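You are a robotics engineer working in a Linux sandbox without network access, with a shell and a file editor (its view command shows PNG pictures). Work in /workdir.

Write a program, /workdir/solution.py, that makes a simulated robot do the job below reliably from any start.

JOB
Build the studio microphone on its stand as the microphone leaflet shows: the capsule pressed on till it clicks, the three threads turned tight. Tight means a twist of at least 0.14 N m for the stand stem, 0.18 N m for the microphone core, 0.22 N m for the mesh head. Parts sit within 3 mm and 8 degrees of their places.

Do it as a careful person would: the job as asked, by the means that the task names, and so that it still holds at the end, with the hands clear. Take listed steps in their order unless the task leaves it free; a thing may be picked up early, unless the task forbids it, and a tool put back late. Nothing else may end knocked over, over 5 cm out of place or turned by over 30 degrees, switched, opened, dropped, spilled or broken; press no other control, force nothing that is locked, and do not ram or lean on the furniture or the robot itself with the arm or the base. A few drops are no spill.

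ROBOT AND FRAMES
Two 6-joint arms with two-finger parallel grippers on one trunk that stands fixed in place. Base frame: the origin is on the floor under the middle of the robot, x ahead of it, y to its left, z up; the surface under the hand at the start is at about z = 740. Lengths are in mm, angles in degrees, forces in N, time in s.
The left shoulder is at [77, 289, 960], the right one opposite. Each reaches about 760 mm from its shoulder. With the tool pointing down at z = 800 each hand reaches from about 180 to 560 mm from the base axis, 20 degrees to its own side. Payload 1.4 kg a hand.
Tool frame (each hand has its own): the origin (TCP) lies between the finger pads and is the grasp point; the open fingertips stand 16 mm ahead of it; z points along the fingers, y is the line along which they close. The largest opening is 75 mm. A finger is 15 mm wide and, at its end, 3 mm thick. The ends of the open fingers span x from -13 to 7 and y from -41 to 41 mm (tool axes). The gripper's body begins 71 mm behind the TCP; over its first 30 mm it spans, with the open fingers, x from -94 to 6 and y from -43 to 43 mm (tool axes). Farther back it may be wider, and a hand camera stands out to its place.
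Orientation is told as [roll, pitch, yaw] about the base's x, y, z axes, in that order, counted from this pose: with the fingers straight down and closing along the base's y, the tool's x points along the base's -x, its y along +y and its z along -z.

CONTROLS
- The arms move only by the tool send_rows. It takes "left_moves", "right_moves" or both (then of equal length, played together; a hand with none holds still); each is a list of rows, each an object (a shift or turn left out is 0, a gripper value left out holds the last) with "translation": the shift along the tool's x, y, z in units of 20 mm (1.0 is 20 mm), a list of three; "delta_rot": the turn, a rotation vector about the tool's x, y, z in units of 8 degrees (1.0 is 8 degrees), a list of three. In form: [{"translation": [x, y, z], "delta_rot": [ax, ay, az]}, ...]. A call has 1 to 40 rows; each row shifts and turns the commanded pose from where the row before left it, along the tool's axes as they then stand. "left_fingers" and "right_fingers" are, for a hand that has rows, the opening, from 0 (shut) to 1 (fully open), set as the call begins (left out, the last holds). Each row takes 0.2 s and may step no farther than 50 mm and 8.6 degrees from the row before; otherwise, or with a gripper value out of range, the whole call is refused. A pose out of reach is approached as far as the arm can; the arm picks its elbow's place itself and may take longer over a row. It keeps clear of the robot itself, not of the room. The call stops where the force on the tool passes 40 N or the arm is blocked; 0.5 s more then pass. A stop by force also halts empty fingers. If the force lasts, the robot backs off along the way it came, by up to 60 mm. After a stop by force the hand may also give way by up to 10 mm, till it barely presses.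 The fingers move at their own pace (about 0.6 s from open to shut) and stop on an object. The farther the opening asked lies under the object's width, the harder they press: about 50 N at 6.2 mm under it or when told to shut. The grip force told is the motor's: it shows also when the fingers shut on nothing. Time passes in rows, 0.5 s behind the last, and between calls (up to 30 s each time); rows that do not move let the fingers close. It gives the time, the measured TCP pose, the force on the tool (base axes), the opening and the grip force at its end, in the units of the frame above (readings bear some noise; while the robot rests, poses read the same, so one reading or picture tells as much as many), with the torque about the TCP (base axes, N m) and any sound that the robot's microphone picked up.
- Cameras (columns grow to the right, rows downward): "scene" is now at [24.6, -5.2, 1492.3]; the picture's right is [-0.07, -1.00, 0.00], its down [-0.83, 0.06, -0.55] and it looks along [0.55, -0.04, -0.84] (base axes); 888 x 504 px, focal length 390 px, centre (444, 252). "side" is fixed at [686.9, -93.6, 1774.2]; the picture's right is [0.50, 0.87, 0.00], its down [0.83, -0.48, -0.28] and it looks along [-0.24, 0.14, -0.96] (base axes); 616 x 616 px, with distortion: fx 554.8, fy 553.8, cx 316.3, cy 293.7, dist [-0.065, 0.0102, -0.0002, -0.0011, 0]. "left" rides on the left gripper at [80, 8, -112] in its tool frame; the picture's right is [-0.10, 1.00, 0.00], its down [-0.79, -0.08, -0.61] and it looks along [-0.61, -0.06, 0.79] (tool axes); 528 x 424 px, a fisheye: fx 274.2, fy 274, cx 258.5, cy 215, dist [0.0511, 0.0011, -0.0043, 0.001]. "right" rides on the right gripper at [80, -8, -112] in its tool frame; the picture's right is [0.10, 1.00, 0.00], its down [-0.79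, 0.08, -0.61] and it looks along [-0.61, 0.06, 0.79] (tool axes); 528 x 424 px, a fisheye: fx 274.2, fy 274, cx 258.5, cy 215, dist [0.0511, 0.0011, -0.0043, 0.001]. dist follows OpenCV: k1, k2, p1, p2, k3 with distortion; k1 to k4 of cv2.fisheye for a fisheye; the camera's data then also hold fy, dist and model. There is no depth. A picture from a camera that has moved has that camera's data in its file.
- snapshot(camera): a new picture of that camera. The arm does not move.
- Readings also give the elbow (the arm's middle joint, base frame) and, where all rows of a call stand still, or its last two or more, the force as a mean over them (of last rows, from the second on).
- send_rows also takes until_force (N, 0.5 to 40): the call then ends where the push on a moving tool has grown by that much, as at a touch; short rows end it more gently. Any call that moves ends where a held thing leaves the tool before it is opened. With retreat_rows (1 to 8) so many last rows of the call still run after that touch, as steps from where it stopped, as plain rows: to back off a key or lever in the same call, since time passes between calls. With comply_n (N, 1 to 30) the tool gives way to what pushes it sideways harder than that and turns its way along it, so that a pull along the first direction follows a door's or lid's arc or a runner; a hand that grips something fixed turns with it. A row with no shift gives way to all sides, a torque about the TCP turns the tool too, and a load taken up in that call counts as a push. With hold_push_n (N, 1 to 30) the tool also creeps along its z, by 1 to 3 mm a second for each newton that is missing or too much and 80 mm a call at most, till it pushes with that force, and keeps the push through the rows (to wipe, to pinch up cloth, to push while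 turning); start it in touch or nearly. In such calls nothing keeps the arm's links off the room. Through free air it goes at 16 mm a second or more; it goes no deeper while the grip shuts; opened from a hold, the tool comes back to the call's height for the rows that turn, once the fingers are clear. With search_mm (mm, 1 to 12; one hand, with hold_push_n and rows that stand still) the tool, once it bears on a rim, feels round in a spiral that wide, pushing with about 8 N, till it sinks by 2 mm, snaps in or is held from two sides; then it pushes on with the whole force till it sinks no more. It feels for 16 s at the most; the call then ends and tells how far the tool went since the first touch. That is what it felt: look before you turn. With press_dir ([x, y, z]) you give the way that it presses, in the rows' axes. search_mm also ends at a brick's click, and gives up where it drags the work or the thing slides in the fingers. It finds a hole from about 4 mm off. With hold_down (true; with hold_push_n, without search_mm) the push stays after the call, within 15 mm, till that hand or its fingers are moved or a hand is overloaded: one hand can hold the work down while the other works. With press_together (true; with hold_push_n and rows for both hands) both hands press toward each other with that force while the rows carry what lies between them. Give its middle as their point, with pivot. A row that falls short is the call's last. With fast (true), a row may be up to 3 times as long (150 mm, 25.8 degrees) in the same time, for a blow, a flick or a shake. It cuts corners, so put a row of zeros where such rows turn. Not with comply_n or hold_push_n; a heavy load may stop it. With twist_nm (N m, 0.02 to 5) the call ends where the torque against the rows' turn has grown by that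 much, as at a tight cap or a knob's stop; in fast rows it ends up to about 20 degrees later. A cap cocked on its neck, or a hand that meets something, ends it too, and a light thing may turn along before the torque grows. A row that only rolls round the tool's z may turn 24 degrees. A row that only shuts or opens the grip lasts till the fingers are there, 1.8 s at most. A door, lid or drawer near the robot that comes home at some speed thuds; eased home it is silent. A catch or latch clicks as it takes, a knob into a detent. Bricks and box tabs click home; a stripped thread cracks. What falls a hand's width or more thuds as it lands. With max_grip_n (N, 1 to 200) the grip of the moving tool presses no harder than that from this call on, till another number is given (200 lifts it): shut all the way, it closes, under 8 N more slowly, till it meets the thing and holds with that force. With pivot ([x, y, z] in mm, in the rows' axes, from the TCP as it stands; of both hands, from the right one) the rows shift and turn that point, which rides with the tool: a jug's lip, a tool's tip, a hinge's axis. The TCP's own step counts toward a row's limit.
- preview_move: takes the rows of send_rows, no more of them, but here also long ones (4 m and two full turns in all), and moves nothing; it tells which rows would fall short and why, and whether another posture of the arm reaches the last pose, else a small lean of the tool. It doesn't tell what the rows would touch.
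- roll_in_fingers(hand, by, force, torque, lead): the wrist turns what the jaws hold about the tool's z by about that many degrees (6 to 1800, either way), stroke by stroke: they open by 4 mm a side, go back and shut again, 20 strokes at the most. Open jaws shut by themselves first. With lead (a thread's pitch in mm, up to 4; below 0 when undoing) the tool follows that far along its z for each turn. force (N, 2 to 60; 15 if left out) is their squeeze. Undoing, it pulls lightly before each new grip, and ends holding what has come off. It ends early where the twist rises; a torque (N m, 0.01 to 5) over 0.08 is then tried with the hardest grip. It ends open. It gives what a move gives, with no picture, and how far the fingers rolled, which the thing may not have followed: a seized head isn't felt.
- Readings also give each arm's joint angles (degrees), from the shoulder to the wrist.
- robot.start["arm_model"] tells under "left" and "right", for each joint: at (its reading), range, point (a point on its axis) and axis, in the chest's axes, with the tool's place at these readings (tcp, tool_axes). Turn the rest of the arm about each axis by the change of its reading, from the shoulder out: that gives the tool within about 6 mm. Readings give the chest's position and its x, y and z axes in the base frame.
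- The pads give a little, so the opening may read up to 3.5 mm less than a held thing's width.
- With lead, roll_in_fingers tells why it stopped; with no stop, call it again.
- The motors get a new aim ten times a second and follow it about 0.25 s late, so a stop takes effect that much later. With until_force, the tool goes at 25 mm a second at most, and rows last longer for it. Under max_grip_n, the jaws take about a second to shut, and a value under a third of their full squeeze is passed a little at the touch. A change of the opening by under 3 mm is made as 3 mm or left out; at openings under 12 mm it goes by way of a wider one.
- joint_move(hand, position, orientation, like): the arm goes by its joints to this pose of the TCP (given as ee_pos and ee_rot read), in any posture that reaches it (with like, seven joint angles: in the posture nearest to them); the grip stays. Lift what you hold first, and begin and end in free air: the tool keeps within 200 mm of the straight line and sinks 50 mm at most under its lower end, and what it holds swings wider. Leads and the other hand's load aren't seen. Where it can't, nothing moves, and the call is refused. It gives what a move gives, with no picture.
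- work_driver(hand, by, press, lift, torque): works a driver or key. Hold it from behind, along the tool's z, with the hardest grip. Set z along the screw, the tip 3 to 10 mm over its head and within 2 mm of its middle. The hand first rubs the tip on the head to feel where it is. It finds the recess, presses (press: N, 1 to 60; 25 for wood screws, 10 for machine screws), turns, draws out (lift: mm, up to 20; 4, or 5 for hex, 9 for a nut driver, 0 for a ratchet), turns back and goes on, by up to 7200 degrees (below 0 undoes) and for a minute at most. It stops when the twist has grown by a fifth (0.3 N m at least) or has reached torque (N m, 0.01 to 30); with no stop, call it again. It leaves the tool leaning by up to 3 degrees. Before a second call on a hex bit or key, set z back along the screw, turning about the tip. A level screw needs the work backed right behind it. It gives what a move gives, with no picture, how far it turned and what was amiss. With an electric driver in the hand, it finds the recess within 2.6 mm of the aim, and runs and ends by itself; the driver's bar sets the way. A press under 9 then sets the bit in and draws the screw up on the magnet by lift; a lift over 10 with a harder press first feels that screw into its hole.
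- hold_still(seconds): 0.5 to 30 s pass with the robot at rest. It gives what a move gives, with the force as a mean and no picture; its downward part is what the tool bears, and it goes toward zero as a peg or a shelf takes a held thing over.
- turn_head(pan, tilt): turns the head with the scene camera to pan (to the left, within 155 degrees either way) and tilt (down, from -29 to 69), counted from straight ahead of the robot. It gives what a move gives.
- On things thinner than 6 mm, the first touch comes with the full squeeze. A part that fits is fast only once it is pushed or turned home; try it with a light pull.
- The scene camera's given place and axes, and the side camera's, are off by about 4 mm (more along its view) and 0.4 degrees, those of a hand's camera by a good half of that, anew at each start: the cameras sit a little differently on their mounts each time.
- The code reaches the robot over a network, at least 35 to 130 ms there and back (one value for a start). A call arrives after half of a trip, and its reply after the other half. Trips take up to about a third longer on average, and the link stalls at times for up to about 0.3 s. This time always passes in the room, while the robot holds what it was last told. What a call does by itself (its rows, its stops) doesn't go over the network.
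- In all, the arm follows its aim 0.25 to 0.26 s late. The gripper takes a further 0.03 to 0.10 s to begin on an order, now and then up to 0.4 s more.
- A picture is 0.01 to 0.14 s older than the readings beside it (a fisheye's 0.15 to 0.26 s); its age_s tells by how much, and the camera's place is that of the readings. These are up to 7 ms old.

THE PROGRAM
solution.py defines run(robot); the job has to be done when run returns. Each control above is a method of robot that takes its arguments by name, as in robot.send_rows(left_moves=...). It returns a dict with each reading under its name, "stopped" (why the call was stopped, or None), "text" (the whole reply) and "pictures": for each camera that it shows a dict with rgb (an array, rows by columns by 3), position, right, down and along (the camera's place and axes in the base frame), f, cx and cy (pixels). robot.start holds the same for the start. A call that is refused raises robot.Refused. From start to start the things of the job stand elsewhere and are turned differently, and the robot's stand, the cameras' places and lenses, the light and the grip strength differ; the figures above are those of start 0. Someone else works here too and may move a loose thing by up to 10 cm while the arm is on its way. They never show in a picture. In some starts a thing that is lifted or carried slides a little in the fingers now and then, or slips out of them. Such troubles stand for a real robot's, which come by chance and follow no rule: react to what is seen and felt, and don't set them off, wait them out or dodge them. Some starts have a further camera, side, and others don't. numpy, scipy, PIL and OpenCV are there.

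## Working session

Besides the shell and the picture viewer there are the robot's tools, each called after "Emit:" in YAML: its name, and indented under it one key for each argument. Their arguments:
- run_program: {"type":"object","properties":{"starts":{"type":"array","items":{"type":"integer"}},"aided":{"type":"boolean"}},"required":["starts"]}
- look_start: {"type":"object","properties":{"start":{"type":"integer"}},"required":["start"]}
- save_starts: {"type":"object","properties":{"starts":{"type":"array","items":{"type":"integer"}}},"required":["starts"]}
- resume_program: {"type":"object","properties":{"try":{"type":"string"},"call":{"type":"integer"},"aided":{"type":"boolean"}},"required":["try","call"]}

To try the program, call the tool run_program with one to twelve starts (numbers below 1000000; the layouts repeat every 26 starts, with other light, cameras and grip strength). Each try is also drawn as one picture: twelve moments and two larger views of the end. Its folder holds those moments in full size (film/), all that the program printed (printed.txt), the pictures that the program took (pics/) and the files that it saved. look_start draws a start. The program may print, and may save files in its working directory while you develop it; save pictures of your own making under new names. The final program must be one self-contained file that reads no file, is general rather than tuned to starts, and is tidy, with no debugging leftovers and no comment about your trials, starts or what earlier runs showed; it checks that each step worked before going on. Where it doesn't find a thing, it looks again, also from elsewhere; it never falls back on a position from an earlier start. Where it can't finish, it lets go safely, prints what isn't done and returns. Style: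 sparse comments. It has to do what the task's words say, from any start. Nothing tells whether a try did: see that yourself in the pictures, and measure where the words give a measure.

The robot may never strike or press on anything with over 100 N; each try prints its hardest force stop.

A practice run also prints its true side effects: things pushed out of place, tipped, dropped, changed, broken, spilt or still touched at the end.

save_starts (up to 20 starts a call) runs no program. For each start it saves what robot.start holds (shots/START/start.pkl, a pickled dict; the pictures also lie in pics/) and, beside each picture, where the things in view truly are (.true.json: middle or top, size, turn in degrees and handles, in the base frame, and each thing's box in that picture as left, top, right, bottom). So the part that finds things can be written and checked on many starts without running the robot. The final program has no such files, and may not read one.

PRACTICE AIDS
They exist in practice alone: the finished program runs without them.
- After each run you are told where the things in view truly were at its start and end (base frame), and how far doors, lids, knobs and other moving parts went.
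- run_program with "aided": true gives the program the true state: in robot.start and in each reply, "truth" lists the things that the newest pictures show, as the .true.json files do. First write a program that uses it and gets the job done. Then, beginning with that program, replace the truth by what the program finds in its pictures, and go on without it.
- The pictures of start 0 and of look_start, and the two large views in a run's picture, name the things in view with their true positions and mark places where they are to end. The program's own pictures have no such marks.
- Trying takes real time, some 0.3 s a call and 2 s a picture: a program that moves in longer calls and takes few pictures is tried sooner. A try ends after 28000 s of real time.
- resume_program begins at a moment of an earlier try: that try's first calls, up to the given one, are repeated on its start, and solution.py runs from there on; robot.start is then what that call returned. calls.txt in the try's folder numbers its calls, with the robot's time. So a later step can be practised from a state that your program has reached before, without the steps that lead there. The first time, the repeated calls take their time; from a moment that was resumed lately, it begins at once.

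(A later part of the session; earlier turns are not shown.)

```bash
cd /workdir; cat src/37_sight.py
```

```text
# ---------------------------------------------------------------- finding parts

# Where parts may lie, in the board's frame.
AREA_LOW, AREA_HIGH = np.array([-190.0, -340]), np.array([300.0, 600])
PLAIN_EDGE = 0.25
# Scores from which a find counts at all, and from which it needs no second view.
FAINT, CLEAR = 45, 130
Find = namedtuple("Find", "part pose score edges colour seen")


def hidden(points, eye, solids):
    """Which points the solids hide from the eye."""
    steps = np.r_[1, 2.5, 5, 8, np.arange(12, 60, 6), np.arange(60, 300, 8)]
    rays = points[:, None] + np.minimum(steps, norm(eye - points)[:, None])[..., None] * unit(eye - points)[:, None]
    return clearance(rays, np.zeros(len(steps)), [solid._replace(pad=0) for solid in solids], 0.0) < -0.3


def colours_of(view):
    """Each pixel's colour in the terms of LOOKS."""
    log = view.log - view.white
    raw = np.log(view.rgb.mean(-1) + 14)
    grain = cv2.medianBlur(cv2.GaussianBlur(np.abs(raw - cv2.medianBlur(raw, 5)), (0, 0), 1.2), 3)
    return np.dstack([log[..., 0] - log[..., 1], log[..., 2] - log[..., 1], log.mean(-1),
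                      np.log(grain + 0.02) - np.log(np.median(grain) + 0.02)])


def weigh_looks(view, board, solids):
    """Notes in the view, for each pixel and look, how much likelier its colour is with that look than on the ground."""
    colours, uv = colours_of(view), view.pixel_grid()
    width, count = np.array([0.035, 0.05, 0.2, 0.4]), np.array([64, 48, 18, 7])
    cells = np.clip((colours - [-0.5, -1.5, -2.2, -0.6]) / width, 0, count - 1).astype(int)
    cells = np.ravel_multi_index(tuple(np.moveaxis(cells, -1, 0)), count)
    top, low, high = (carry(inverse(board), view.ground(uv, z))[..., :2] for z in (BOARD_Z, TABLE_Z, BOARD_Z + STAND_HEIGHT))
    far = norm(low - carry(inverse(board), [view.eye])[0, :2]) ** 2 + (view.eye[2] - TABLE_Z) ** 2
    blur = 1 + norm(view.eye - board[:3, 3]) / view.focal[0]
    stand = np.minimum(norm(top - STAND[:2]), norm(high - STAND[:2])) < STAND_RADIUS + blur
    green = (np.abs(top) < BOARD_HALF - blur).all(-1)
    rim = ~green & ((np.abs(top) < BOARD_HALF + blur).all(-1) | (np.abs(low) < BOARD_HALF + blur).all(-1))
    table = ~green & ~rim & ((low > AREA_LOW) & (low < AREA_HIGH)).all(-1)
    known = view.covered.copy()
    for solid in solids:
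        if len(solid.half) == 3 or solid.half[0] < STAND_RADIUS:
            view.shade(known, corners(solid), 1)
    free, ground, rest = view.inside(uv, 1) & (known == 0), np.zeros(cells.shape), ~(green | rim | table)
    far[rest] = 1
    for zone, reach in ((green & ~stand, ~table), (table, ~green), (rim, 0.4 * rim), (stand, 4.0 * stand), (rest, rest)):
        tally = np.bincount(cells[zone & free], far[zone & free], count.prod()) / (far[zone & free].sum() + 1)
        density = gaussian_filter(tally.reshape(count), 0.7, truncate=3).ravel() / width.prod()
        ground = np.maximum(ground, reach * density[cells])
    own = np.stack([(0.375 / np.array(spread) / (1 + ((colours - mean) / spread) ** 2 / 4) ** 2.5).prod(-1)
                    for mean, spread in LOOKS.values()], -1)
    odds = np.log(0.12 + 0.88 * own / (0.2 * ground + 0.1 * own.max(-1) + 0.003)[..., None])
    view.odds = np.float32(odds * free[..., None])


def edge_match(edges, uv, along):
    """How well the picture's edges run along these directions at the pixels uv."""
    x, y = np.moveaxis(unit(along), -1, 0)
    found = sample(edges, uv)
    return found[..., 0] * (y * y - x * x) - found[..., 1] * 2 * x * y


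def colour_match(view, uv, looks):
    columns, rows = np.moveaxis(np.clip(uv + 0.5, 0, np.array(view.green.shape[::-1]) - 1).astype(int), -1, 0)
    return view.odds[rows, columns, looks]


def colour_weight(view, point):
    """What a square mm of colour counts against a mm of edge; edges blur first with distance."""
    return 0.005 + 0.022 * norm(point - view.eye) / view.focal[0]


def showing(part, eye, spacing):
    """Outline points, their pieces and lengths, then skin points, their looks and areas, that show to the eye."""
    points, pieces = part.outline(eye, spacing)
    free = ~hidden(points, eye, part.solids(pose()))
    skin, normals, looks = part.skin
    areas = dot(normals, unit(eye - skin))
    bare = (areas > 0) & ~hidden(skin, eye, part.solids(pose()))
    return ((points[free], pieces[free], norm(np.cross(pieces, unit(eye - points)))[free]),
            (skin[bare], looks[bare], areas[bare]))


class Likeness:
    """How well poses of a part near T suit a view."""

    def __init__(self, view, part, T, solids, focus=None):
        self.view, self.balance = view, colour_weight(view, part.middle(T))
        spacing = max(1.5, 2.5 * norm(part.middle(T) - view.eye) / view.focal[0], part.radius / 10)
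        outline, skin = showing(part, carry(inverse(T), [view.eye])[0], spacing)
        whole = outline[2].sum()
        (self.points, pieces, self.lengths), (self.skin, self.looks, self.areas) = (
            [values[view.inside(view.pixels(world), 3) & ~hidden(world, view.eye, solids)] for values in group]
            for group in (outline, skin) for world in [carry(T, group[0])])
        self.seen, world = self.lengths.sum() / whole, carry(T, self.points)
        self.along = view.pixels(world + 0.1 * rotate(T, pieces)) - view.pixels(world)
        if focus is not None:
            self.lengths = self.lengths / (1 + (norm(world - focus) / 40) ** 2)

    def edges(self, poses):
        return edge_match(self.view.edges, self.view.pixels(carry(poses, self.points)), self.along) @ self.lengths

    def colour(self, poses):
        return colour_match(self.view, self.view.pixels(carry(poses, self.skin)), self.looks) @ self.areas

    def __call__(self, poses):
        return self.edges(poses) - PLAIN_EDGE * self.lengths.sum() + self.balance * self.colour(poses)


def climb(score_near, place, x, spread, rounds=9, count=120):
    """Finds the best pose by drawing ever closer samples round x. place turns parameters into poses."""
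    draw, shape = np.random.default_rng(0), np.diag(np.square(spread, dtype=float))
    for k in range(rounds):
        if k % 3 == 0:
            score = score_near(place(x[None])[0])
        trials = np.vstack([x, draw.multivariate_normal(x, shape, count)])
        best = trials[np.argsort(-score(place(trials)))[:count // 8]]
        weights = np.linspace(1, 0.1, len(best)) ** 2
        shape = 0.25 * shape + 0.75 * np.einsum("n,ni,nj->ij", weights, best - x, best - x) / weights.sum()
        x = weights @ best / weights.sum()
    return place(x[None])[0]


def judge(views, part, T, solids):
    terms = [Likeness(view, part, T, solids) for view in views]
    score, edges, colour, length, area = np.sum(
        [[term(T), term.edges(T), term.colour(T), term.lengths.sum(), term.areas.sum()] for term in terms], 0)
    return Find(part, T, score, edges / (length + 1), colour / (area + 1), max(term.seen for term in terms))


def fit_resting(views, part, T, board, solids, reach, rounds=9, count=96):
    """The part's resting pose near T that suits the views best."""
    def score_near(T):
        terms = [Likeness(view, part, T, solids) for view in views]
        return lambda poses: sum(term(poses) for term in terms)

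    middle, axis = part.middle(T), T[:3, 2]
    leaning = abs(relief(carry(inverse(board), middle[None])[0, :2])[0]) < part.size
    upright = abs(axis[2]) > 0.6
    if upright and not leaning:
        axis, turns = Z * np.sign(axis[2]), [0, 0]
    elif upright:
        turns = [2.5 * reach, 2.5 * reach]
    else:
        turns = [2 * reach, 2.5 * reach if leaning else 1.5]
    pivots = np.array([X, Y] if upright else [Z, unit(np.cross(Z, axis))])

    def place(x):
        return part.rest(part.around(middle + x[:, :2] @ [X, Y], rotate(turn(x[:, 2:] @ pivots), axis)), board)

    return judge(views, part, climb(score_near, place, np.zeros(4), [reach, reach] + turns, rounds, count), solids)


def fit_free(views, part, T, side, solids, spread, far):
    """The pose near T that suits the views best.

    Its six parameters are shifts along and turns about side, the line across that, and the part's axis.
    spread is how much each of them is in doubt, and far holds other values of them that are worth a try.
    """
    axis = T[:3, 2]
    across = unit(np.cross(axis, side))
    frame = pose(np.c_[np.cross(across, axis), across, axis], part.middle(T))

    def place(x):
        return frame @ pose(turn(x[:, 3:]), x[:, :3]) @ inverse(frame) @ T

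    def score_near(near):
        def score(poses):
            x = step_between(pose(), inverse(frame) @ poses @ inverse(T) @ frame)
            return sum(term(poses) for term in terms) - 2 * np.log1p((x / (spread + 1e-3)) ** 2).sum(-1)

        terms = [Likeness(view, part, near, solids) for view in views]
        return score

    starts, merit = [np.zeros(6)], score_near(T)(place(far))
    for _ in range(3):
        starts.append(far[merit.argmax()])
        merit[norm((far - starts[-1]) / [3, 3, 3, 8, 8, 8]) < 1] = -np.inf
    poses = [climb(score_near, place, x, np.minimum(spread, [1.2, 1.2, 1.2, 3, 3, 3])) for x in starts]
    return judge(views, part, max(poses, key=lambda found: score_near(found)(found)), solids)


def anchor(view, parts, solids, focus, reach=4):
    """Shifts the camera across its sight till the view suits the parts' edges near focus. Gives the shift."""
    steps = np.c_[tuple(grid(*[np.linspace(-reach, reach, 41)] * 2))] @ axis_pose(focus, focus - view.eye)[:3, :2].T
    score = -2 * np.log1p(dot(steps, steps) / 2)
    for part in parts:
        others = [solid for other in parts if other is not part for solid in other.solids()]
        score = score + Likeness(view, part, part.pose, solids + others, focus).edges(shift(-steps) @ part.pose)
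    view.T = shift(steps[score.argmax()]) @ view.T
    return steps[score.argmax()]


@cache
def sketches(part):
    """Evenly spread samples of what shows of a round part, and their weight, for each 10 degrees off its axis."""
    def thin(group, count):
        sums = np.cumsum(group[2])
        keep = np.searchsorted(sums, (np.arange(count) + 0.5) / count * sums[-1])
        return group[0][keep] - part.height / 2 * Z, group[1][keep], sums[-1] / count

    views = [showing(part, 300 * about(Y, angle)[:, 2] + part.height / 2 * Z, 1.5) for angle in np.arange(0.1, 181, 10)]
    columns = map(np.array, zip(*[thin(outline, 40) + thin(skin, 16) for outline, skin in views]))
    return [np.float32(values) if values.dtype == float else values for values in columns]


def rough_scores(view, edges, part, middles, axes):
    """A quick likeness for many places of a round part's middle, each with its axis."""
    sight, uv = view.eye - middles, view.pixels(middles)
    aside = unit(np.cross(axes, sight) + 1e-6)
    frames = np.stack([np.cross(aside, axes), aside, axes], 1)
    spans = np.float32(np.dstack([view.pixels(middles[:, None] + frames) - uv[:, None],
                                  frames @ (sight / dot(sight, sight)[:, None])[..., None]]))
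    rows = np.round(angle_between(axes, unit(sight)) / 10).astype(int)
    points, pieces, length, skin, looks, area = (values[rows] for values in sketches(part))
    points, skin = (np.float32(uv[:, None]) + q[..., :2] / (1 - q[..., 2:]) for q in (points @ spans, skin @ spans))
    lines, colours = edge_match(edges, points, pieces @ spans[..., :2]), colour_match(view, skin, looks)
    return (1.6 * lines - PLAIN_EDGE).sum(1) * length + colour_weight(view, middles) * colours.sum(1) * area


def likely_spots(view, part, board, solids, within):
    """The spots (x, y in the board's frame) where the view shows most of the part's colours and most edges."""
    spots = np.c_[tuple(grid(*[np.arange(a, b, 4) for a, b in zip(AREA_LOW, AREA_HIGH)]))]
    centres = carry(board, np.c_[spots, level(spots) + min(part.radius, part.height / 2)])
    near = norm(centres - part.middle()) < within if within else norm(centres - view.eye) < view.range
    at = np.flatnonzero(near & view.inside(view.pixels(centres)))
    at = at[clearance(centres[at, None], np.zeros(1), solids) > 2]
    own = view.odds[..., np.unique(part.skin[2])].max(-1) + 2 * np.minimum(norm(view.edges), 1)
    out = np.vstack([np.zeros(3), heading(np.arange(0, 360, 45.0)) * 0.8 * part.radius])
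    merit = sample(cv2.GaussianBlur(own, (0, 0), 1.5), view.pixels(centres[at, None] + out)).mean(1)
    return spots[at[np.argsort(-merit)[:1500]]]


def ways_to_lie(part, spots):
    """Middles and axes, in the board's frame, of the part at these spots: level, or tipped over the board's edge."""
    ways = heading(np.arange(0, 180 if part.either_way else 360, 10.0 if part.height > 70 else 15.0))
    axes = np.vstack([Z, -Z, ways if part.height > part.radius else ways[:0]])
    spots, axes = np.repeat(spots, len(axes), 0), np.tile(axes, (len(spots), 1))
    beyond, out, above, below = relief(spots)
    extent = np.where(axes[:, 2] == 0, np.abs(dot(axes, out)) * part.height / 2, part.radius)
    tips = (beyond > -4) & (beyond < extent)
    angle = np.degrees(np.arcsin((above - below) / np.maximum(beyond + extent, 18)))
    axes = np.vstack([axes, rotate(turn(np.cross(Z, out[tips]) * angle[tips, None]), axes[tips])])
    floor = np.r_[np.where(beyond < 0, above, below), below[tips]]
    return np.c_[np.vstack([spots, spots[tips]]), floor - part.lowest(part.around(np.zeros(3), axes))], axes


def propose(view, part, board, solids, within):
    """Rough poses at which the view suits the part."""
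    spots, found = likely_spots(view, part, board, solids, within), []
    if not len(spots):
        return found
    middles, axes = ways_to_lie(part, spots)
    middles, axes = carry(board, middles), axes @ board[:3, :3].T
    edges = cv2.GaussianBlur(view.edges, (0, 0), 1.3 * view.focal[0] / np.percentile(norm(middles - view.eye), 20))
    scores = np.concatenate([rough_scores(view, edges, part, middles[k:k + 4000], axes[k:k + 4000])
                             for k in range(0, len(axes), 4000)])
    while len(found) < (10 if part.height > part.radius else 4) and scores.max() > 0:
        middle, axis = middles[scores.argmax()], axes[scores.argmax()]
        near = norm(middles - middle) < part.size / 2 + 4
        scores[near] *= np.where(axes[near] @ axis > 0.85, 0, 0.85)
        along = part.around(middle + np.outer(np.arange(-16, 17, 2), unit(view.eye - middle)), axis)
        found.append(along[np.abs(part.rest(along, board) - along)[:, 2, 3].argmin()])
    return found


def clashes(part, T, solids):
    inner = part.middle(T) + 0.75 * (carry(T, part.hull) - part.middle(T))
    return clearance(inner[None], np.zeros(1), [solid._replace(pad=0) for solid in solids])[0] < -1


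def candidates(view, part, board, solids, within=None):
    """The few poses of the part that suit the view best: anywhere, or within this distance of its believed place."""
    def fit(starts, *effort):
        finds = [fit_resting([view], part, T, board, solids, *effort) for T in starts]
        return sorted((find for find in finds if not clashes(part, find.pose, solids)), key=lambda find: -find.score)

    starts = propose(view, part, board, solids, within) + [part.pose] * bool(within)
    starts = [find.pose for find in fit(starts, 2.5, 3, 96)[:5]]
    if starts and not part.either_way:
        body = max(part.bands, key=lambda band: band.high - band.low)
        starts.append(starts[0] @ swing((body.low + body.high) / 2 * Z, X, 180))
    return fit(starts, 1.3, 6, 64)


def blanked(view, solids):
    """A copy of the view in which these solids give no evidence."""
    view, taken = copy(view), np.zeros_like(view.covered)
    for solid in solids:
        view.shade(taken, corners(solid), 2)
    view.odds, view.edges = (np.where(taken[..., None], 0, values) for values in (view.odds, view.edges))
    return view


def search(view, parts, board, solids):
    """Where the parts show in the view. Each place goes to the part that explains it best."""
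    pending, chosen = {part: candidates(view, part, board, solids) for part in parts}, []
    while any(pending.values()):
        best = max((finds[0] for finds in pending.values() if finds), key=lambda find: find.score)
        part = best.part
        if best.score < FAINT:
            break
        if judge([view], part, best.pose, solids).score < 0.75 * best.score or clashes(part, best.pose, solids):
            pending[part] = candidates(view, part, board, solids)
        else:
            chosen.append(pending.pop(part)[0])
            view, solids = blanked(view, part.solids(best.pose)), solids + part.solids(best.pose)
    return chosen


class Layout:
    """What is known of the board and the things on it, and the pictures taken since anything was moved."""

    def __init__(self, board):
        self.board, self.views = board, []
        self.base, *self.parts = make_parts()
        self.shield = self.parts[-1]
        self.base.pose, self.base.fitted, self.base.doubt = board @ shift(STAND), True, 1.5
        self.shield.pose, self.shield.doubt = board @ shift(HOLDER + X), 2

    def loose(self):
        return [part for part in self.parts[:-1] if not part.fitted and not part.held]

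    def stack(self):
        return [part for part in [self.base] + self.parts if part.fitted]

    def seat(self, part, height=0.0):
        return self.base.pose @ part.seat @ shift(height * Z)

    def move_stack(self, motion):
        for part in self.stack():
            part.pose = motion @ part.pose

    def solids(self, *without):
        """The fixtures and all parts but the given ones."""
        parts = [part for part in [self.base] + self.parts if part.pose is not None and part not in without]
        return fixtures(self.board) + [solid for part in parts for solid in part.solids(pad=part.doubt)]

    def note(self, view):
        weigh_looks(view, self.board, self.solids(*self.loose()) + view.screens)
        self.views = self.views[:1] + self.views[1:][-7:] + [view]

    def survey(self, view):
        """Places all loose parts by one picture from the head."""
        self.views = []
        self.note(view)
        for find in search(view, self.loose(), self.board, self.solids(*self.loose()) + view.screens):
            if find.score > CLEAR:
                find.part.pose, find.part.doubt = find.pose, 4

    def showing(self, part, T, count):
        """The nearest views that show the part at T."""
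        views = [view for view in self.views if norm(part.middle(T) - view.eye) < view.range
                 and Likeness(view, part, T, self.solids(part)).seen > 0.5]
        return views[:1] + sorted(views[1:], key=lambda view: norm(part.middle(T) - view.eye))[:count - 1]

    def refit(self, part, T, reach):
        views = self.showing(part, T, 4)
        return fit_resting(views, part, T, self.board, self.solids(part), reach, 6, 64) if views else Find(part, T, 0, 0, 0, 0)

    def seek(self, part, shunned):
        """Places the part where the views agree on it best, away from the shunned solids."""
        others = [solid for other in self.loose() if other is not part and other.pose is not None for solid in other.solids()]
        views, solids = self.views, self.solids(part) + shunned
        self.views = [blanked(view, others) for view in views]
        finds = [self.refit(part, find.pose, 2) for view in self.views
                 for find in candidates(view, part, self.board, solids + view.screens)[:3]]
        self.views, best = views, max(finds, key=lambda find: find.score, default=None)
        part.pose, part.doubt = best.pose if best and best.score > FAINT else None, 4

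    def confirm(self, part, view):
        """Refines the part's pose and its neighbours' by a close view. False where the part isn't there."""
        self.note(view)
        solids = self.solids(part) + view.screens
        if part is self.shield and part.pose[2, 2] > 0.9:
            return fit_free([view], part, part.pose, X, solids, np.array([2, 2, 1, 1, 1, 1]), np.zeros((1, 6))).edges > 0.45
        finds = candidates(view, part, self.board, solids, 25)
        if not finds:
            return False
        best = max((self.refit(part, T, 1.3) for T in [part.pose] + [find.pose for find in finds[:3]]),
                   key=lambda find: find.score)
        here = fit_resting([view], part, best.pose, self.board, solids, 0.8, 3, 64)
        if here.score < 0.5 * finds[0].score:
            best = here = finds[0]
        if here.edges < 0.45 or here.colour < -1.1:
            return False
        turned = part.either_way and dot(best.pose[:3, 2], part.pose[:3, 2]) < 0
        part.pose, part.doubt = part.flipped(best.pose) if turned else best.pose, 0
        for other in self.loose():
            if other is not part and other.pose is not None and norm(other.middle() - part.middle()) < 150:
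                find = self.refit(other, other.pose, 2)
                other.pose, other.doubt = find.pose, 1 if find.edges > 0.5 else 4
        return True
```

```bash
cd /workdir; cat src/30_parts.py src/35_room.py; cat devrun.py build.py
```

```text
# ---------------------------------------------------------------- parts

# A cylinder (half: radius, half height) or a box (three half sizes), and the room to leave round it.
Solid = namedtuple("Solid", "T half pad")
# A stretch of wall to grip, with the turn about the part's axis that sets it square to the pads.
Band = namedtuple("Band", "radius low high spin", defaults=[0])

# Means and spreads of red over green, blue over green, brightness (logs, against the board) and graininess.
LOOKS = {
    "hole": [(0.32, -0.10, -1.2, 0.7), (0.07, 0.12, 0.7, 0.7)],
    "black": [(0.29, -0.02, -1.2, 0.8), (0.08, 0.11, 0.4, 0.55)],
    "metal": [(0.29, -0.06, -0.27, 0.7), (0.08, 0.08, 0.35, 0.65)],
    "mesh": [(0.29, -0.02, -0.27, 1.15), (0.06, 0.06, 0.33, 0.5)],
    "works": [(0.28, -0.06, -0.6, 0.9), (0.14, 0.2, 0.6, 0.7)],
    "red": [(1.42, -0.05, -0.6, 0.4), (0.25, 0.08, 0.42, 0.6)],
    "blue": [(-0.11, 0.46, -0.6, 0.6), (0.16, 0.15, 0.38, 0.7)],
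    "beige": [(0.31, -0.10, 0.03, 0.05), (0.04, 0.05, 0.36, 0.4)],
    "gold": [(0.26, -0.75, -0.7, 0.6), (0.13, 0.45, 0.5, 0.6)],
    "white": [(0.28, 0.0, 0.6, 0.3), (0.04, 0.06, 0.35, 0.7)]}


def box(T, low, high, pad=0):
    low, high = np.array(low, float), np.array(high, float)
    return Solid(T @ shift((low + high) / 2), (high - low) / 2, pad)


def corners(solid):
    if len(solid.half) == 3:
        return carry(solid.T, np.c_[tuple(grid(*[np.linspace(-h, h, 2 + int(h / 12)) for h in solid.half]))])
    rim = solid.half[0] * heading(np.arange(0, 360, 24.0))
    heights = np.linspace(-1, 1, 2 + int(solid.half[1] / 12)) * solid.half[1]
    return carry(solid.T, np.vstack([rim + z * Z for z in heights]))


class Round:
    """A turned shape. Its profile runs from the middle of the underside to that of the top, as (r, z, look)."""

    def __init__(self, *profile, T=pose()):
        points = np.array([(0, 0)] + [corner[:2] for corner in profile], float)
        self.T, self.sides = T, [(a, b, corner[2]) for a, b, corner in zip(points, points[1:], profile)]
        walls = [(a[0], a[1], b[1]) for a, b, _ in self.sides if a[0] == b[0]]
        runs = [list(run) for _, run in itertools.groupby(walls, lambda wall: wall[0])]
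        self.bands = [Band(run[0][0], run[0][1], run[-1][2]) for run in runs]
        self.solids = [Solid(T @ shift([0, 0, (low + high) / 2]), (r, (high - low) / 2), 0) for r, low, high, _ in self.bands]

    def surface(self, spacing):
        """Points on the surface, their normals scaled by area, and their looks."""
        rings = []
        for a, b, look in self.sides:
            rows = max(1, round(norm(b - a) / spacing))
            for k in range(rows if look else 0):
                (r, z), (dr, dz) = a + (b - a) * (k + 0.5) / rows, (b - a) / rows
                n = max(4, round(2 * np.pi * r / spacing))
                out = heading((np.arange(n) + k / 2) * 360 / n)
                rings.append((carry(self.T, r * out + z * Z), rotate(self.T, dz * out - dr * Z) * 2 * np.pi * r / n,
                              np.full(n, list(LOOKS).index(look))))
        return joined(rings)

    def outline(self, eye, spacing):
        """Points on the edges that face the eye, and the piece of edge that each stands for."""
        eye, edges = carry(inverse(self.T), [eye])[0], []
        for (a, b, _), (_, c, _) in zip(self.sides, self.sides[1:]):
            n = max(8, round(2 * np.pi * b[0] / spacing))
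            out = heading(np.arange(n) * 360 / n)
            points = b[0] * out + b[1] * Z
            seen = np.any([dot(dz * out - dr * Z, eye - points) > 0 for dr, dz in (b - a, c - b)], 0)
            edges.append((points[seen], np.cross(Z, out[seen]) * 2 * np.pi * b[0] / n))
        for r, low, high, _ in self.bands:
            for sign in (1, -1) if norm(eye[:2]) > r else ():
                out = r * heading(bearing(eye) + sign * np.degrees(np.arccos(r / norm(eye[:2]))))
                edges.append(polyline([out + low * Z, out + high * Z], spacing))
        points, pieces = joined(edges)
        return carry(self.T, points), rotate(self.T, pieces)


class Block:
    """A box, with the same methods as a turned shape."""

    def __init__(self, low, high, look):
        self.ends, self.look = np.array([low, high], float), list(LOOKS).index(look)
        self.solids = [box(pose(), low, high)]

    def surface(self, spacing):
        size, faces = self.ends[1] - self.ends[0], []
        for axis, end in itertools.product(range(3), (0, 1)):
            shares = [[end] if k == axis else (np.arange(n) + 0.5) / n for k, n in enumerate(np.ceil(size / spacing))]
            points = self.ends[0] + np.c_[tuple(grid(*shares))] * size
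            normal = (2 * end - 1) * np.eye(3)[axis] * size.prod() / size[axis] / len(points)
            faces.append((points, np.tile(normal, (len(points), 1)), np.full(len(points), self.look)))
        return joined(faces)

    def outline(self, eye, spacing):
        facing, edges = np.array([eye < self.ends[0], eye > self.ends[1]]), []
        for axis, i, j in itertools.product(range(3), (0, 1), (0, 1)):
            if facing[i, axis - 1] or facing[j, axis - 2]:
                ends = self.ends.copy()
                ends[:, axis - 1], ends[:, axis - 2] = self.ends[i, axis - 1], self.ends[j, axis - 2]
                edges.append(polyline(ends, spacing))
        return joined(edges)


class Part:
    """A part of the job; pose is where it is believed to lie, None while that is unknown or it is held.

    seat is its place on the stand's base. It has to be lined up at entry and passes what stands there at over;
    it comes to rest at play, from where it is screwed or pressed down. All three are heights over the seat.
    """

    def __init__(self, name, shapes, seat=(0, 0, 0), entry=0, over=0, play=0, squeeze=30, bands=None, either_way=False):
        self.name, self.shapes, self.seat = name, shapes, shift(seat)
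        self.entry, self.over, self.play = entry, max(entry, over), play
        self.squeeze, self.either_way, self.round = squeeze, either_way, len(shapes) == 1
        self.spins = np.arange(0, 360, 5.0) if self.round else np.zeros(1)
        self.bands = bands or [band for band in shapes[0].bands if band.radius > 10]
        self.points = np.vstack([corners(solid) for solid in self.solids(pose())])
        self.radius, self.height = norm(self.points[:, :2]).max(), self.points[:, 2].max()
        self.size = np.hypot(self.radius, self.height / 2)
        self.hull = np.vstack([self.points, joined([shape.surface(4) for shape in shapes])[0]])
        self.skin = joined([shape.surface(np.sqrt(self.radius * min(self.height, 50)) / 5) for shape in shapes])
        self.pose, self.doubt, self.held, self.fitted = None, 0, False, False
        self.turned, self.clicked = 0, False

    def outline(self, eye, spacing):
        return joined([shape.outline(eye, spacing) for shape in self.shapes])

    def solids(self, T=None, pad=0):
        T = self.pose if T is None else T
        return [Solid(T @ solid.T, solid.half, pad) for shape in self.shapes for solid in shape.solids]

    def middle(self, T=None):
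        T = self.pose if T is None else T
        return T[..., :3, 3] + T[..., :3, 2] * self.height / 2

    def around(self, middle, axis):
        return axis_pose(middle - unit(axis) * self.height / 2, axis)

    def flipped(self, T):
        return T @ swing(self.height / 2 * Z, X, 180)

    def lowest(self, T):
        """Height of the lowest point under the poses T."""
        lows = []
        for place, half, _ in self.solids(T):
            up = np.abs(place[..., 2, :3])
            up = up if len(half) == 3 else np.stack([norm(up[..., :2]), up[..., 2]], -1)
            lows.append(place[..., 2, 3] - up @ half)
        return np.min(lows, 0)

    def rest(self, T, board):
        """The poses T (n, 4, 4), raised or lowered till the part touches the ground."""
        local = inverse(board) @ T
        beyond, _, above, below = relief(self.middle(local)[:, :2])
        lift = np.where(beyond < 0, above, below) - self.lowest(local)
        edge = np.abs(beyond) < self.size
        points = carry(local[edge], self.hull)
        lift[edge] = (level(points) - points[..., 2]).max(1)
        return shift(np.outer(lift, Z)) @ T


def make_parts():
    """The stand's base, then the other parts in the leaflet's order."""
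    return [
        Part("stand base", [Round((72, 0, "black"), (72, 14, "black"), (19, 14, "black"), (12, 22, "black"),
                                  (4.6, 22, "black"), (4.6, 33, "metal"), (0, 33, "metal")),
                            Block([-63.5, -14, 14], [-44.5, 14, 30], "metal"), Block([-57, -6.5, 29.9], [-51, 6.5, 30], "hole")]),
        Part("stand stem", [Round((5, 0, "hole"), (12, 0, "metal"), (12, 42, "metal"), (4.5, 42, "metal"),
                                  (4.5, 62, "metal"), (0, 62, "metal"))], (0, 0, 22), entry=11, play=5),
        Part("rubber damper", [Round((4.8, 0, None), (16.8, 0, "red"), (16.8, 10, "red"), (4.8, 10, "red"), (0, 10, None))],
             (0, 0, 64), entry=20, squeeze=20, either_way=True),
        Part("microphone core", [Round((5.5, 0, "hole"), (21.8, 0, "black"), (21.8, 18, "black"), (17.5, 18, "black"),
                                       (17.5, 68, "works"), (17.5, 82, "metal"), (2.7, 82, "metal"), (2.7, 91, "gold"),
                                       (0, 91, "gold"))], (0, 0, 74.5), entry=9.5, play=4),
        Part("sleeve", [Round((18.2, 0, "hole"), (22, 0, "beige"), (22, 48, "beige"), (18.2, 48, "beige"), (0, 48, "hole"))],
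             (0, 0, 92.5), entry=64, over=73, squeeze=20, either_way=True),
        Part("trim ring", [Round((18.4, 0, None), (22.8, 0, "blue"), (22.8, 9, "blue"), (18.4, 9, "blue"), (0, 9, None))],
             (0, 0, 140.5), entry=16, over=25, squeeze=20, either_way=True),
        Part("capsule", [Round((2.7, 0, "hole"), (12.5, 0, "gold"), (12.5, 19.7, "gold"), (9.8, 20, "gold"), (0, 20, "white"))],
             (0, 0, 157), entry=8.5, play=1.5),
        Part("mesh head", [Round((18.5, 0, "hole"), (22.5, 0, "metal"), (22.5, 11.7, "metal"), (22.5, 45, "mesh"),
                                 (20.2, 46, "metal"), (0, 46, "mesh"))], (0, 0, 149), entry=7.5, over=28, play=5, squeeze=25),
        Part("pop shield", [Block([-2.5, -6, 0], [2.5, 6, 18], "metal"), Block([-4, -7, 18], [4, 7, 127], "black"),
                            Round((36.8, 0, "black"), (36.8, 8, "black"), (0, 8, "black"), T=pose(about(Y, 90), [-4, 0, 163]))],
             (-54, 0, 14), entry=16, bands=[Band(4 if spin % 180 else 7, 40, 92, spin) for spin in range(0, 360, 90)])]


# ---------------------------------------------------------------- keeping clear

# Through a finger: z, the pad's back edge in x (its front edge is at PAD_FRONT), the thickness.
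FINGER = np.array([[14.7, -8, 3.2], [7, -13.5, 4.2], [-1.5, -22, 5.5], [-14, -31, 8.3], [-26, -40, 13.3],
                   [-43, -65, 20], [-60, -90, 26]])
PAD_FRONT = 7.0
# The room between each open pad and the part.
MARGIN = 6.5


def hand_balls(opening):
    """The hand as balls (x, y, z, radius) in the tool's frame."""
    balls = []
    for z, back, thickness in FINGER:
        r = thickness / 2
        count = 2 + int((PAD_FRONT - back - thickness) / max(8, 1.4 * r))
        balls += [(x, sign * (opening / 2 + r), z, r)
                  for x in np.linspace(back + r, PAD_FRONT - r, count) for sign in (1, -1)]
    balls += [(x, y, -87, 17) for x in (-80, -56, -32, -8) for y in (-30, 0, 30)]
    balls += [(-44, 0, -125, 42), (-44, 0, -166, 45), (15, 0, -125, 12), (40, 0, -124, 12), (62, 0, -122, 14),
              (85, 0, -119, 26)]
    return np.array(balls, float)


def hand_pieces(opening):
    """Corner points of the two fingers and the body, in the tool's frame."""
    finger = np.array([(x, opening / 2 + y, z) for z, back, thickness in FINGER
                       for x in (back, PAD_FRONT) for y in (0, thickness)])
    body = np.c_[tuple(grid(np.linspace(-94, 8, 4), np.linspace(-50, 50, 5), np.array([-56.0, -100, -160])))]
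    return finger, finger * [1, -1, 1], body


def gaps(points, solid):
    """Signed distances of points from a solid."""
    q = np.abs((points - solid.T[:3, 3]) @ solid.T[:3, :3])
    if len(solid.half) == 2:
        q = np.stack([np.hypot(q[..., 0], q[..., 1]), q[..., 2]], -1)
    q = q - solid.half
    return norm(np.maximum(q, 0)) + np.minimum(q.max(-1), 0) - solid.pad


def clearance(centres, radii, solids, enough=40.0):
    """The least gap of each set of balls (n, m, 3) to the solids, up to enough."""
    least = np.full(len(centres), enough)
    middle = (centres.max(1) + centres.min(1)) / 2
    size = (norm(centres - middle[:, None]) + radii).max(1)
    for solid in solids:
        near = gaps(middle, solid) - size < least
        if near.any():
            least[near] = np.minimum(least[near], (gaps(centres[near], solid) - radii).min(1))
    return least


def rod(a, b, radius):
    return Solid(axis_pose((a + b) / 2, b - a), (radius, norm(b - a) / 2 + 0.7 * radius), 14)


def floors(board):
    return [box(board, [-900, -1500, -300], [900, 1500, TABLE_Z - BOARD_Z]), box(board, [*-BOARD_HALF, -50], [*BOARD_HALF, 0])]


def fixtures(board):
    """The board's peg and the shield's holder."""
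    return [box(board, [-65, 135, -5], [-55, 145, 8], 2), box(board, HOLDER - [9, 13, 5], HOLDER + [9, 13, 16], 2)]


def keep_out(board):
    """The space that the robot's own stand and other people's things take up round the work place."""
    return [box(pose(), [-400, -470, 0], [172, 470, 866], 8),
            box(board, [340, -1500, -50], [900, 1500, 280], 5), box(board, [-125, -1500, -50], [125, -335, 32], 3),
            box(board, [125, -1500, -50], [900, -335, 65], 3), box(board, [-900, 640, -50], [900, 1500, 150], 5)]
from dev import *
import mic, traceback, os
class Spy:
    def __init__(s,robot):
        s.r=robot; s.start=robot.start; s.Refused=robot.Refused; s.tr=truth(robot.start); s.calls=0; s.t=0; s.pic=None; s.npic=0; s.seen={}
    def __getattr__(s,k):
        f=getattr(s.r,k)
        def call(**kw):
            r=f(**kw); s.calls+=1; s.t=r.get('time',s.t); t=truth(r)
            for n,x in t.items():
                if n in s.tr and n in NAMES.values() and norm(np.array(x['centre'])-s.tr[n]['centre'])>12 and not any(NAMES[p]==n for p in TOUCHED): log('   MOVED',n,s.tr[n]['centre'],x['centre'])
                s.seen[n]=s.calls
            s.tr.update(t)
            if k=='snapshot': s.pic=r['pictures'][kw['camera']]
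            if r.get('heard') or r.get('stopped'): log('   !!',r.get('heard'),r.get('stopped'))
            return r
        return call
R=None; TOUCHED=set(); T0=time.time(); DUMP=[]; J=None
def log(*a):
    with open('log.txt','a') as f: print('%4d %4.0f %4.0f'%(R.calls,R.t,time.time()-T0),*a,file=f)
def tshow(p,rel=True):
    t=R.tr.get(NAMES[p.name]); b=R.tr.get(NAMES['stand base'])
    if not t or not b: return ''
    c=np.array(t['centre'],float)
    if rel: c=c-[*b['centre'][:2],752]-p.seat[:3,3]-[0,0,p.height/2]
    return 'TRUE%s %s y%.0f t%.0f'%('' if R.seen.get(NAMES[p.name],0)>=R.calls-2 else '(old)',c,t['yaw'],t['tilt'])
def bshow(p,T):
    S=J.layout.seat(p); return '%s tilt %s'%(p.middle(T)-p.middle(S),np.degrees(T[:2,2]))
def wrap(cls,name,before=None,after=None):
    f=getattr(cls,name)
    def g(*a,**k):
        if before: before(*a,**k)
        r=f(*a,**k)
        if after: after(r,*a,**k)
        return r
    setattr(cls,name,g)
def off():
    b=R.tr.get(NAMES['stand base']); return J.layout.base.pose[:3,3]-[*b['centre'][:2],752] if b else 0
def perr_(p):
    t=R.tr.get(NAMES[p.name])
    if p.pose is None: return 'None'
    if not t: return '%s ax %s'%(p.middle(),p.pose[:3,2])
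    d,e=terr(p,p.pose,t,off()); return 'err %s %.0fdeg'%(d,e)
wrap(Layout,'survey',after=lambda r,L,v:log('survey',*['%s:%s'%(p.name.split()[-1],perr_(p)) for p in L.loose() if p.pose is None or (R.tr and norm(terr(p,p.pose,R.tr[NAMES[p.name]],off())[0])>8)]))
wrap(Layout,'seek',after=lambda r,L,p,s:log('seek',p.name,perr_(p)))
wrap(Layout,'confirm',after=lambda r,L,p,v:log('confirm',p.name,r,perr_(p),tshow(p,False)))
wrap(mic,'plan_move',after=lambda m,p,*a:log('plan',p.name,m.arm.side,'lean %.0f w %.0f'%(m.grip.lean,m.grip.width),m.grip.H[:3,3],'cost %.1f spin %.0f'%(m.grip.cost,m.spin),None if m.target is None else (m.target[:3,3],m.target[:3,2])))
wrap(Arm,'take',before=lambda a,p,g:TOUCHED.add(p.name),after=lambda r,a,p,g:log('took',p.name,'w %.1f'%a.opening,'lean %.1f'%a.grip.lean,a.grip.H[:3,3],'F',a.reply[a.side+'_gripper_force']))
def _look(v,b,a): v.raw=R.pic; v.T0=v.T.copy(); v.side=a.side
wrap(Bench,'look',after=_look)
wrap(mic,'anchor',after=lambda r,v,*a:setattr(v,'anch',r))
def _free(f,views,p,T,side,solids,spread,far):
    log('  fit',p.name,'prior',bshow(p,T),'->',bshow(p,f.pose),'e %.2f c %.2f'%(f.edges,f.colour),'anch',*[getattr(v,'anch',None) for v in views],tshow(p))
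    if SAVE:
        DUMP.append(dict(call=R.calls,name=p.name,T=T,side=side,spread=spread,found=f.pose,held=p.held,truth=dict(R.tr),base=J.layout.base.pose,board=J.layout.board,stack={q.name:q.pose for q in J.layout.stack()},
            views=[dict(raw={k:x for k,x in v.raw.items()},T0=v.T0,T=v.T,covered=np.packbits(v.covered>0),white=v.white,side=v.side) for v in views]))
wrap(mic,'fit_free',after=_free)
wrap(Assembly,'lower',before=lambda j,a,*k:log(' lower from',bshow(a.part,a.held_pose)),after=lambda r,j,a,*k:log(' lowered',bshow(a.part,a.held_pose),'effort',a.effort()))
def _fb(j,a,aim): j.c0=R.calls
wrap(Assembly,'feel_in',before=_fb,after=lambda r,j,a,aim:log(' felt',a.part.name,R.calls-j.c0,j.spot(a)-a.part.entry*Z,'w %.1f'%a.opening))
wrap(Assembly,'stroke',after=lambda r,j,a,p,w,pace:log('  stroke',a.side,2.5*r[0],p.turned,r[1],'M %.2f w %.1f'%(-a.effort()[5],a.opening)))
wrap(Assembly,'reach',before=lambda j,a,p,g,T:log(' reach',a.side,p.name,'lean %.0f'%g.lean,g.H[:3,3],g.width))
def _tr(s,*a):
    Exception.__init__(s,*a)
    if R: log('  TROUBLE',*a,'<',*[f.name for f in traceback.extract_stack()[::-1] if f.filename.endswith('mic.py')][:6])
Trouble.__init__=_tr
def _pr(*a):
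    if sys.exc_info()[0] and not isinstance(sys.exc_info()[1],Trouble): log(traceback.format_exc()[-900:])
    log('PRINT',*a); print(*a)
mic.print=_pr
wrap(Assembly,'withdraw',before=lambda j:log('withdraw'))
def _fit(r,j,p,f): log('DONE',p.name,tshow(p),'real %.0f'%(time.time()-T0))
wrap(Assembly,'fit',after=_fit)
def _init(r,j,robot):
    global J; J=j
wrap(Assembly,'__init__',after=_init)
def _gbj(a):
    l=a.command-a.q
    if np.abs(l).max()>1: log('   LEAD at park',a.side,l)
wrap(Arm,'go_home',before=_gbj)
SAVE=True
def run(robot,upto=None):
    global R; R=Spy(robot)
    try: mic.run(R)
    except Exception: log(traceback.format_exc()); print(traceback.format_exc()[-200:])
    finally:
        if SAVE: pickle.dump(DUMP,open('dump.pkl','wb'))
        import resource; print('calls',R.calls,'sim %.0f real %.0f cpu %.0f MB %.0f'%(R.t,time.time()-T0,time.process_time(),resource.getrusage(resource.RUSAGE_SELF).ru_maxrss/1024))
import glob,sys
s=''.join(open(f).read() for f in sorted(glob.glob('/workdir/src/*.py')))
open('/workdir/mic.py','w').write(s)
if len(sys.argv)>1: open('/workdir/solution.py','w').write(s)
```

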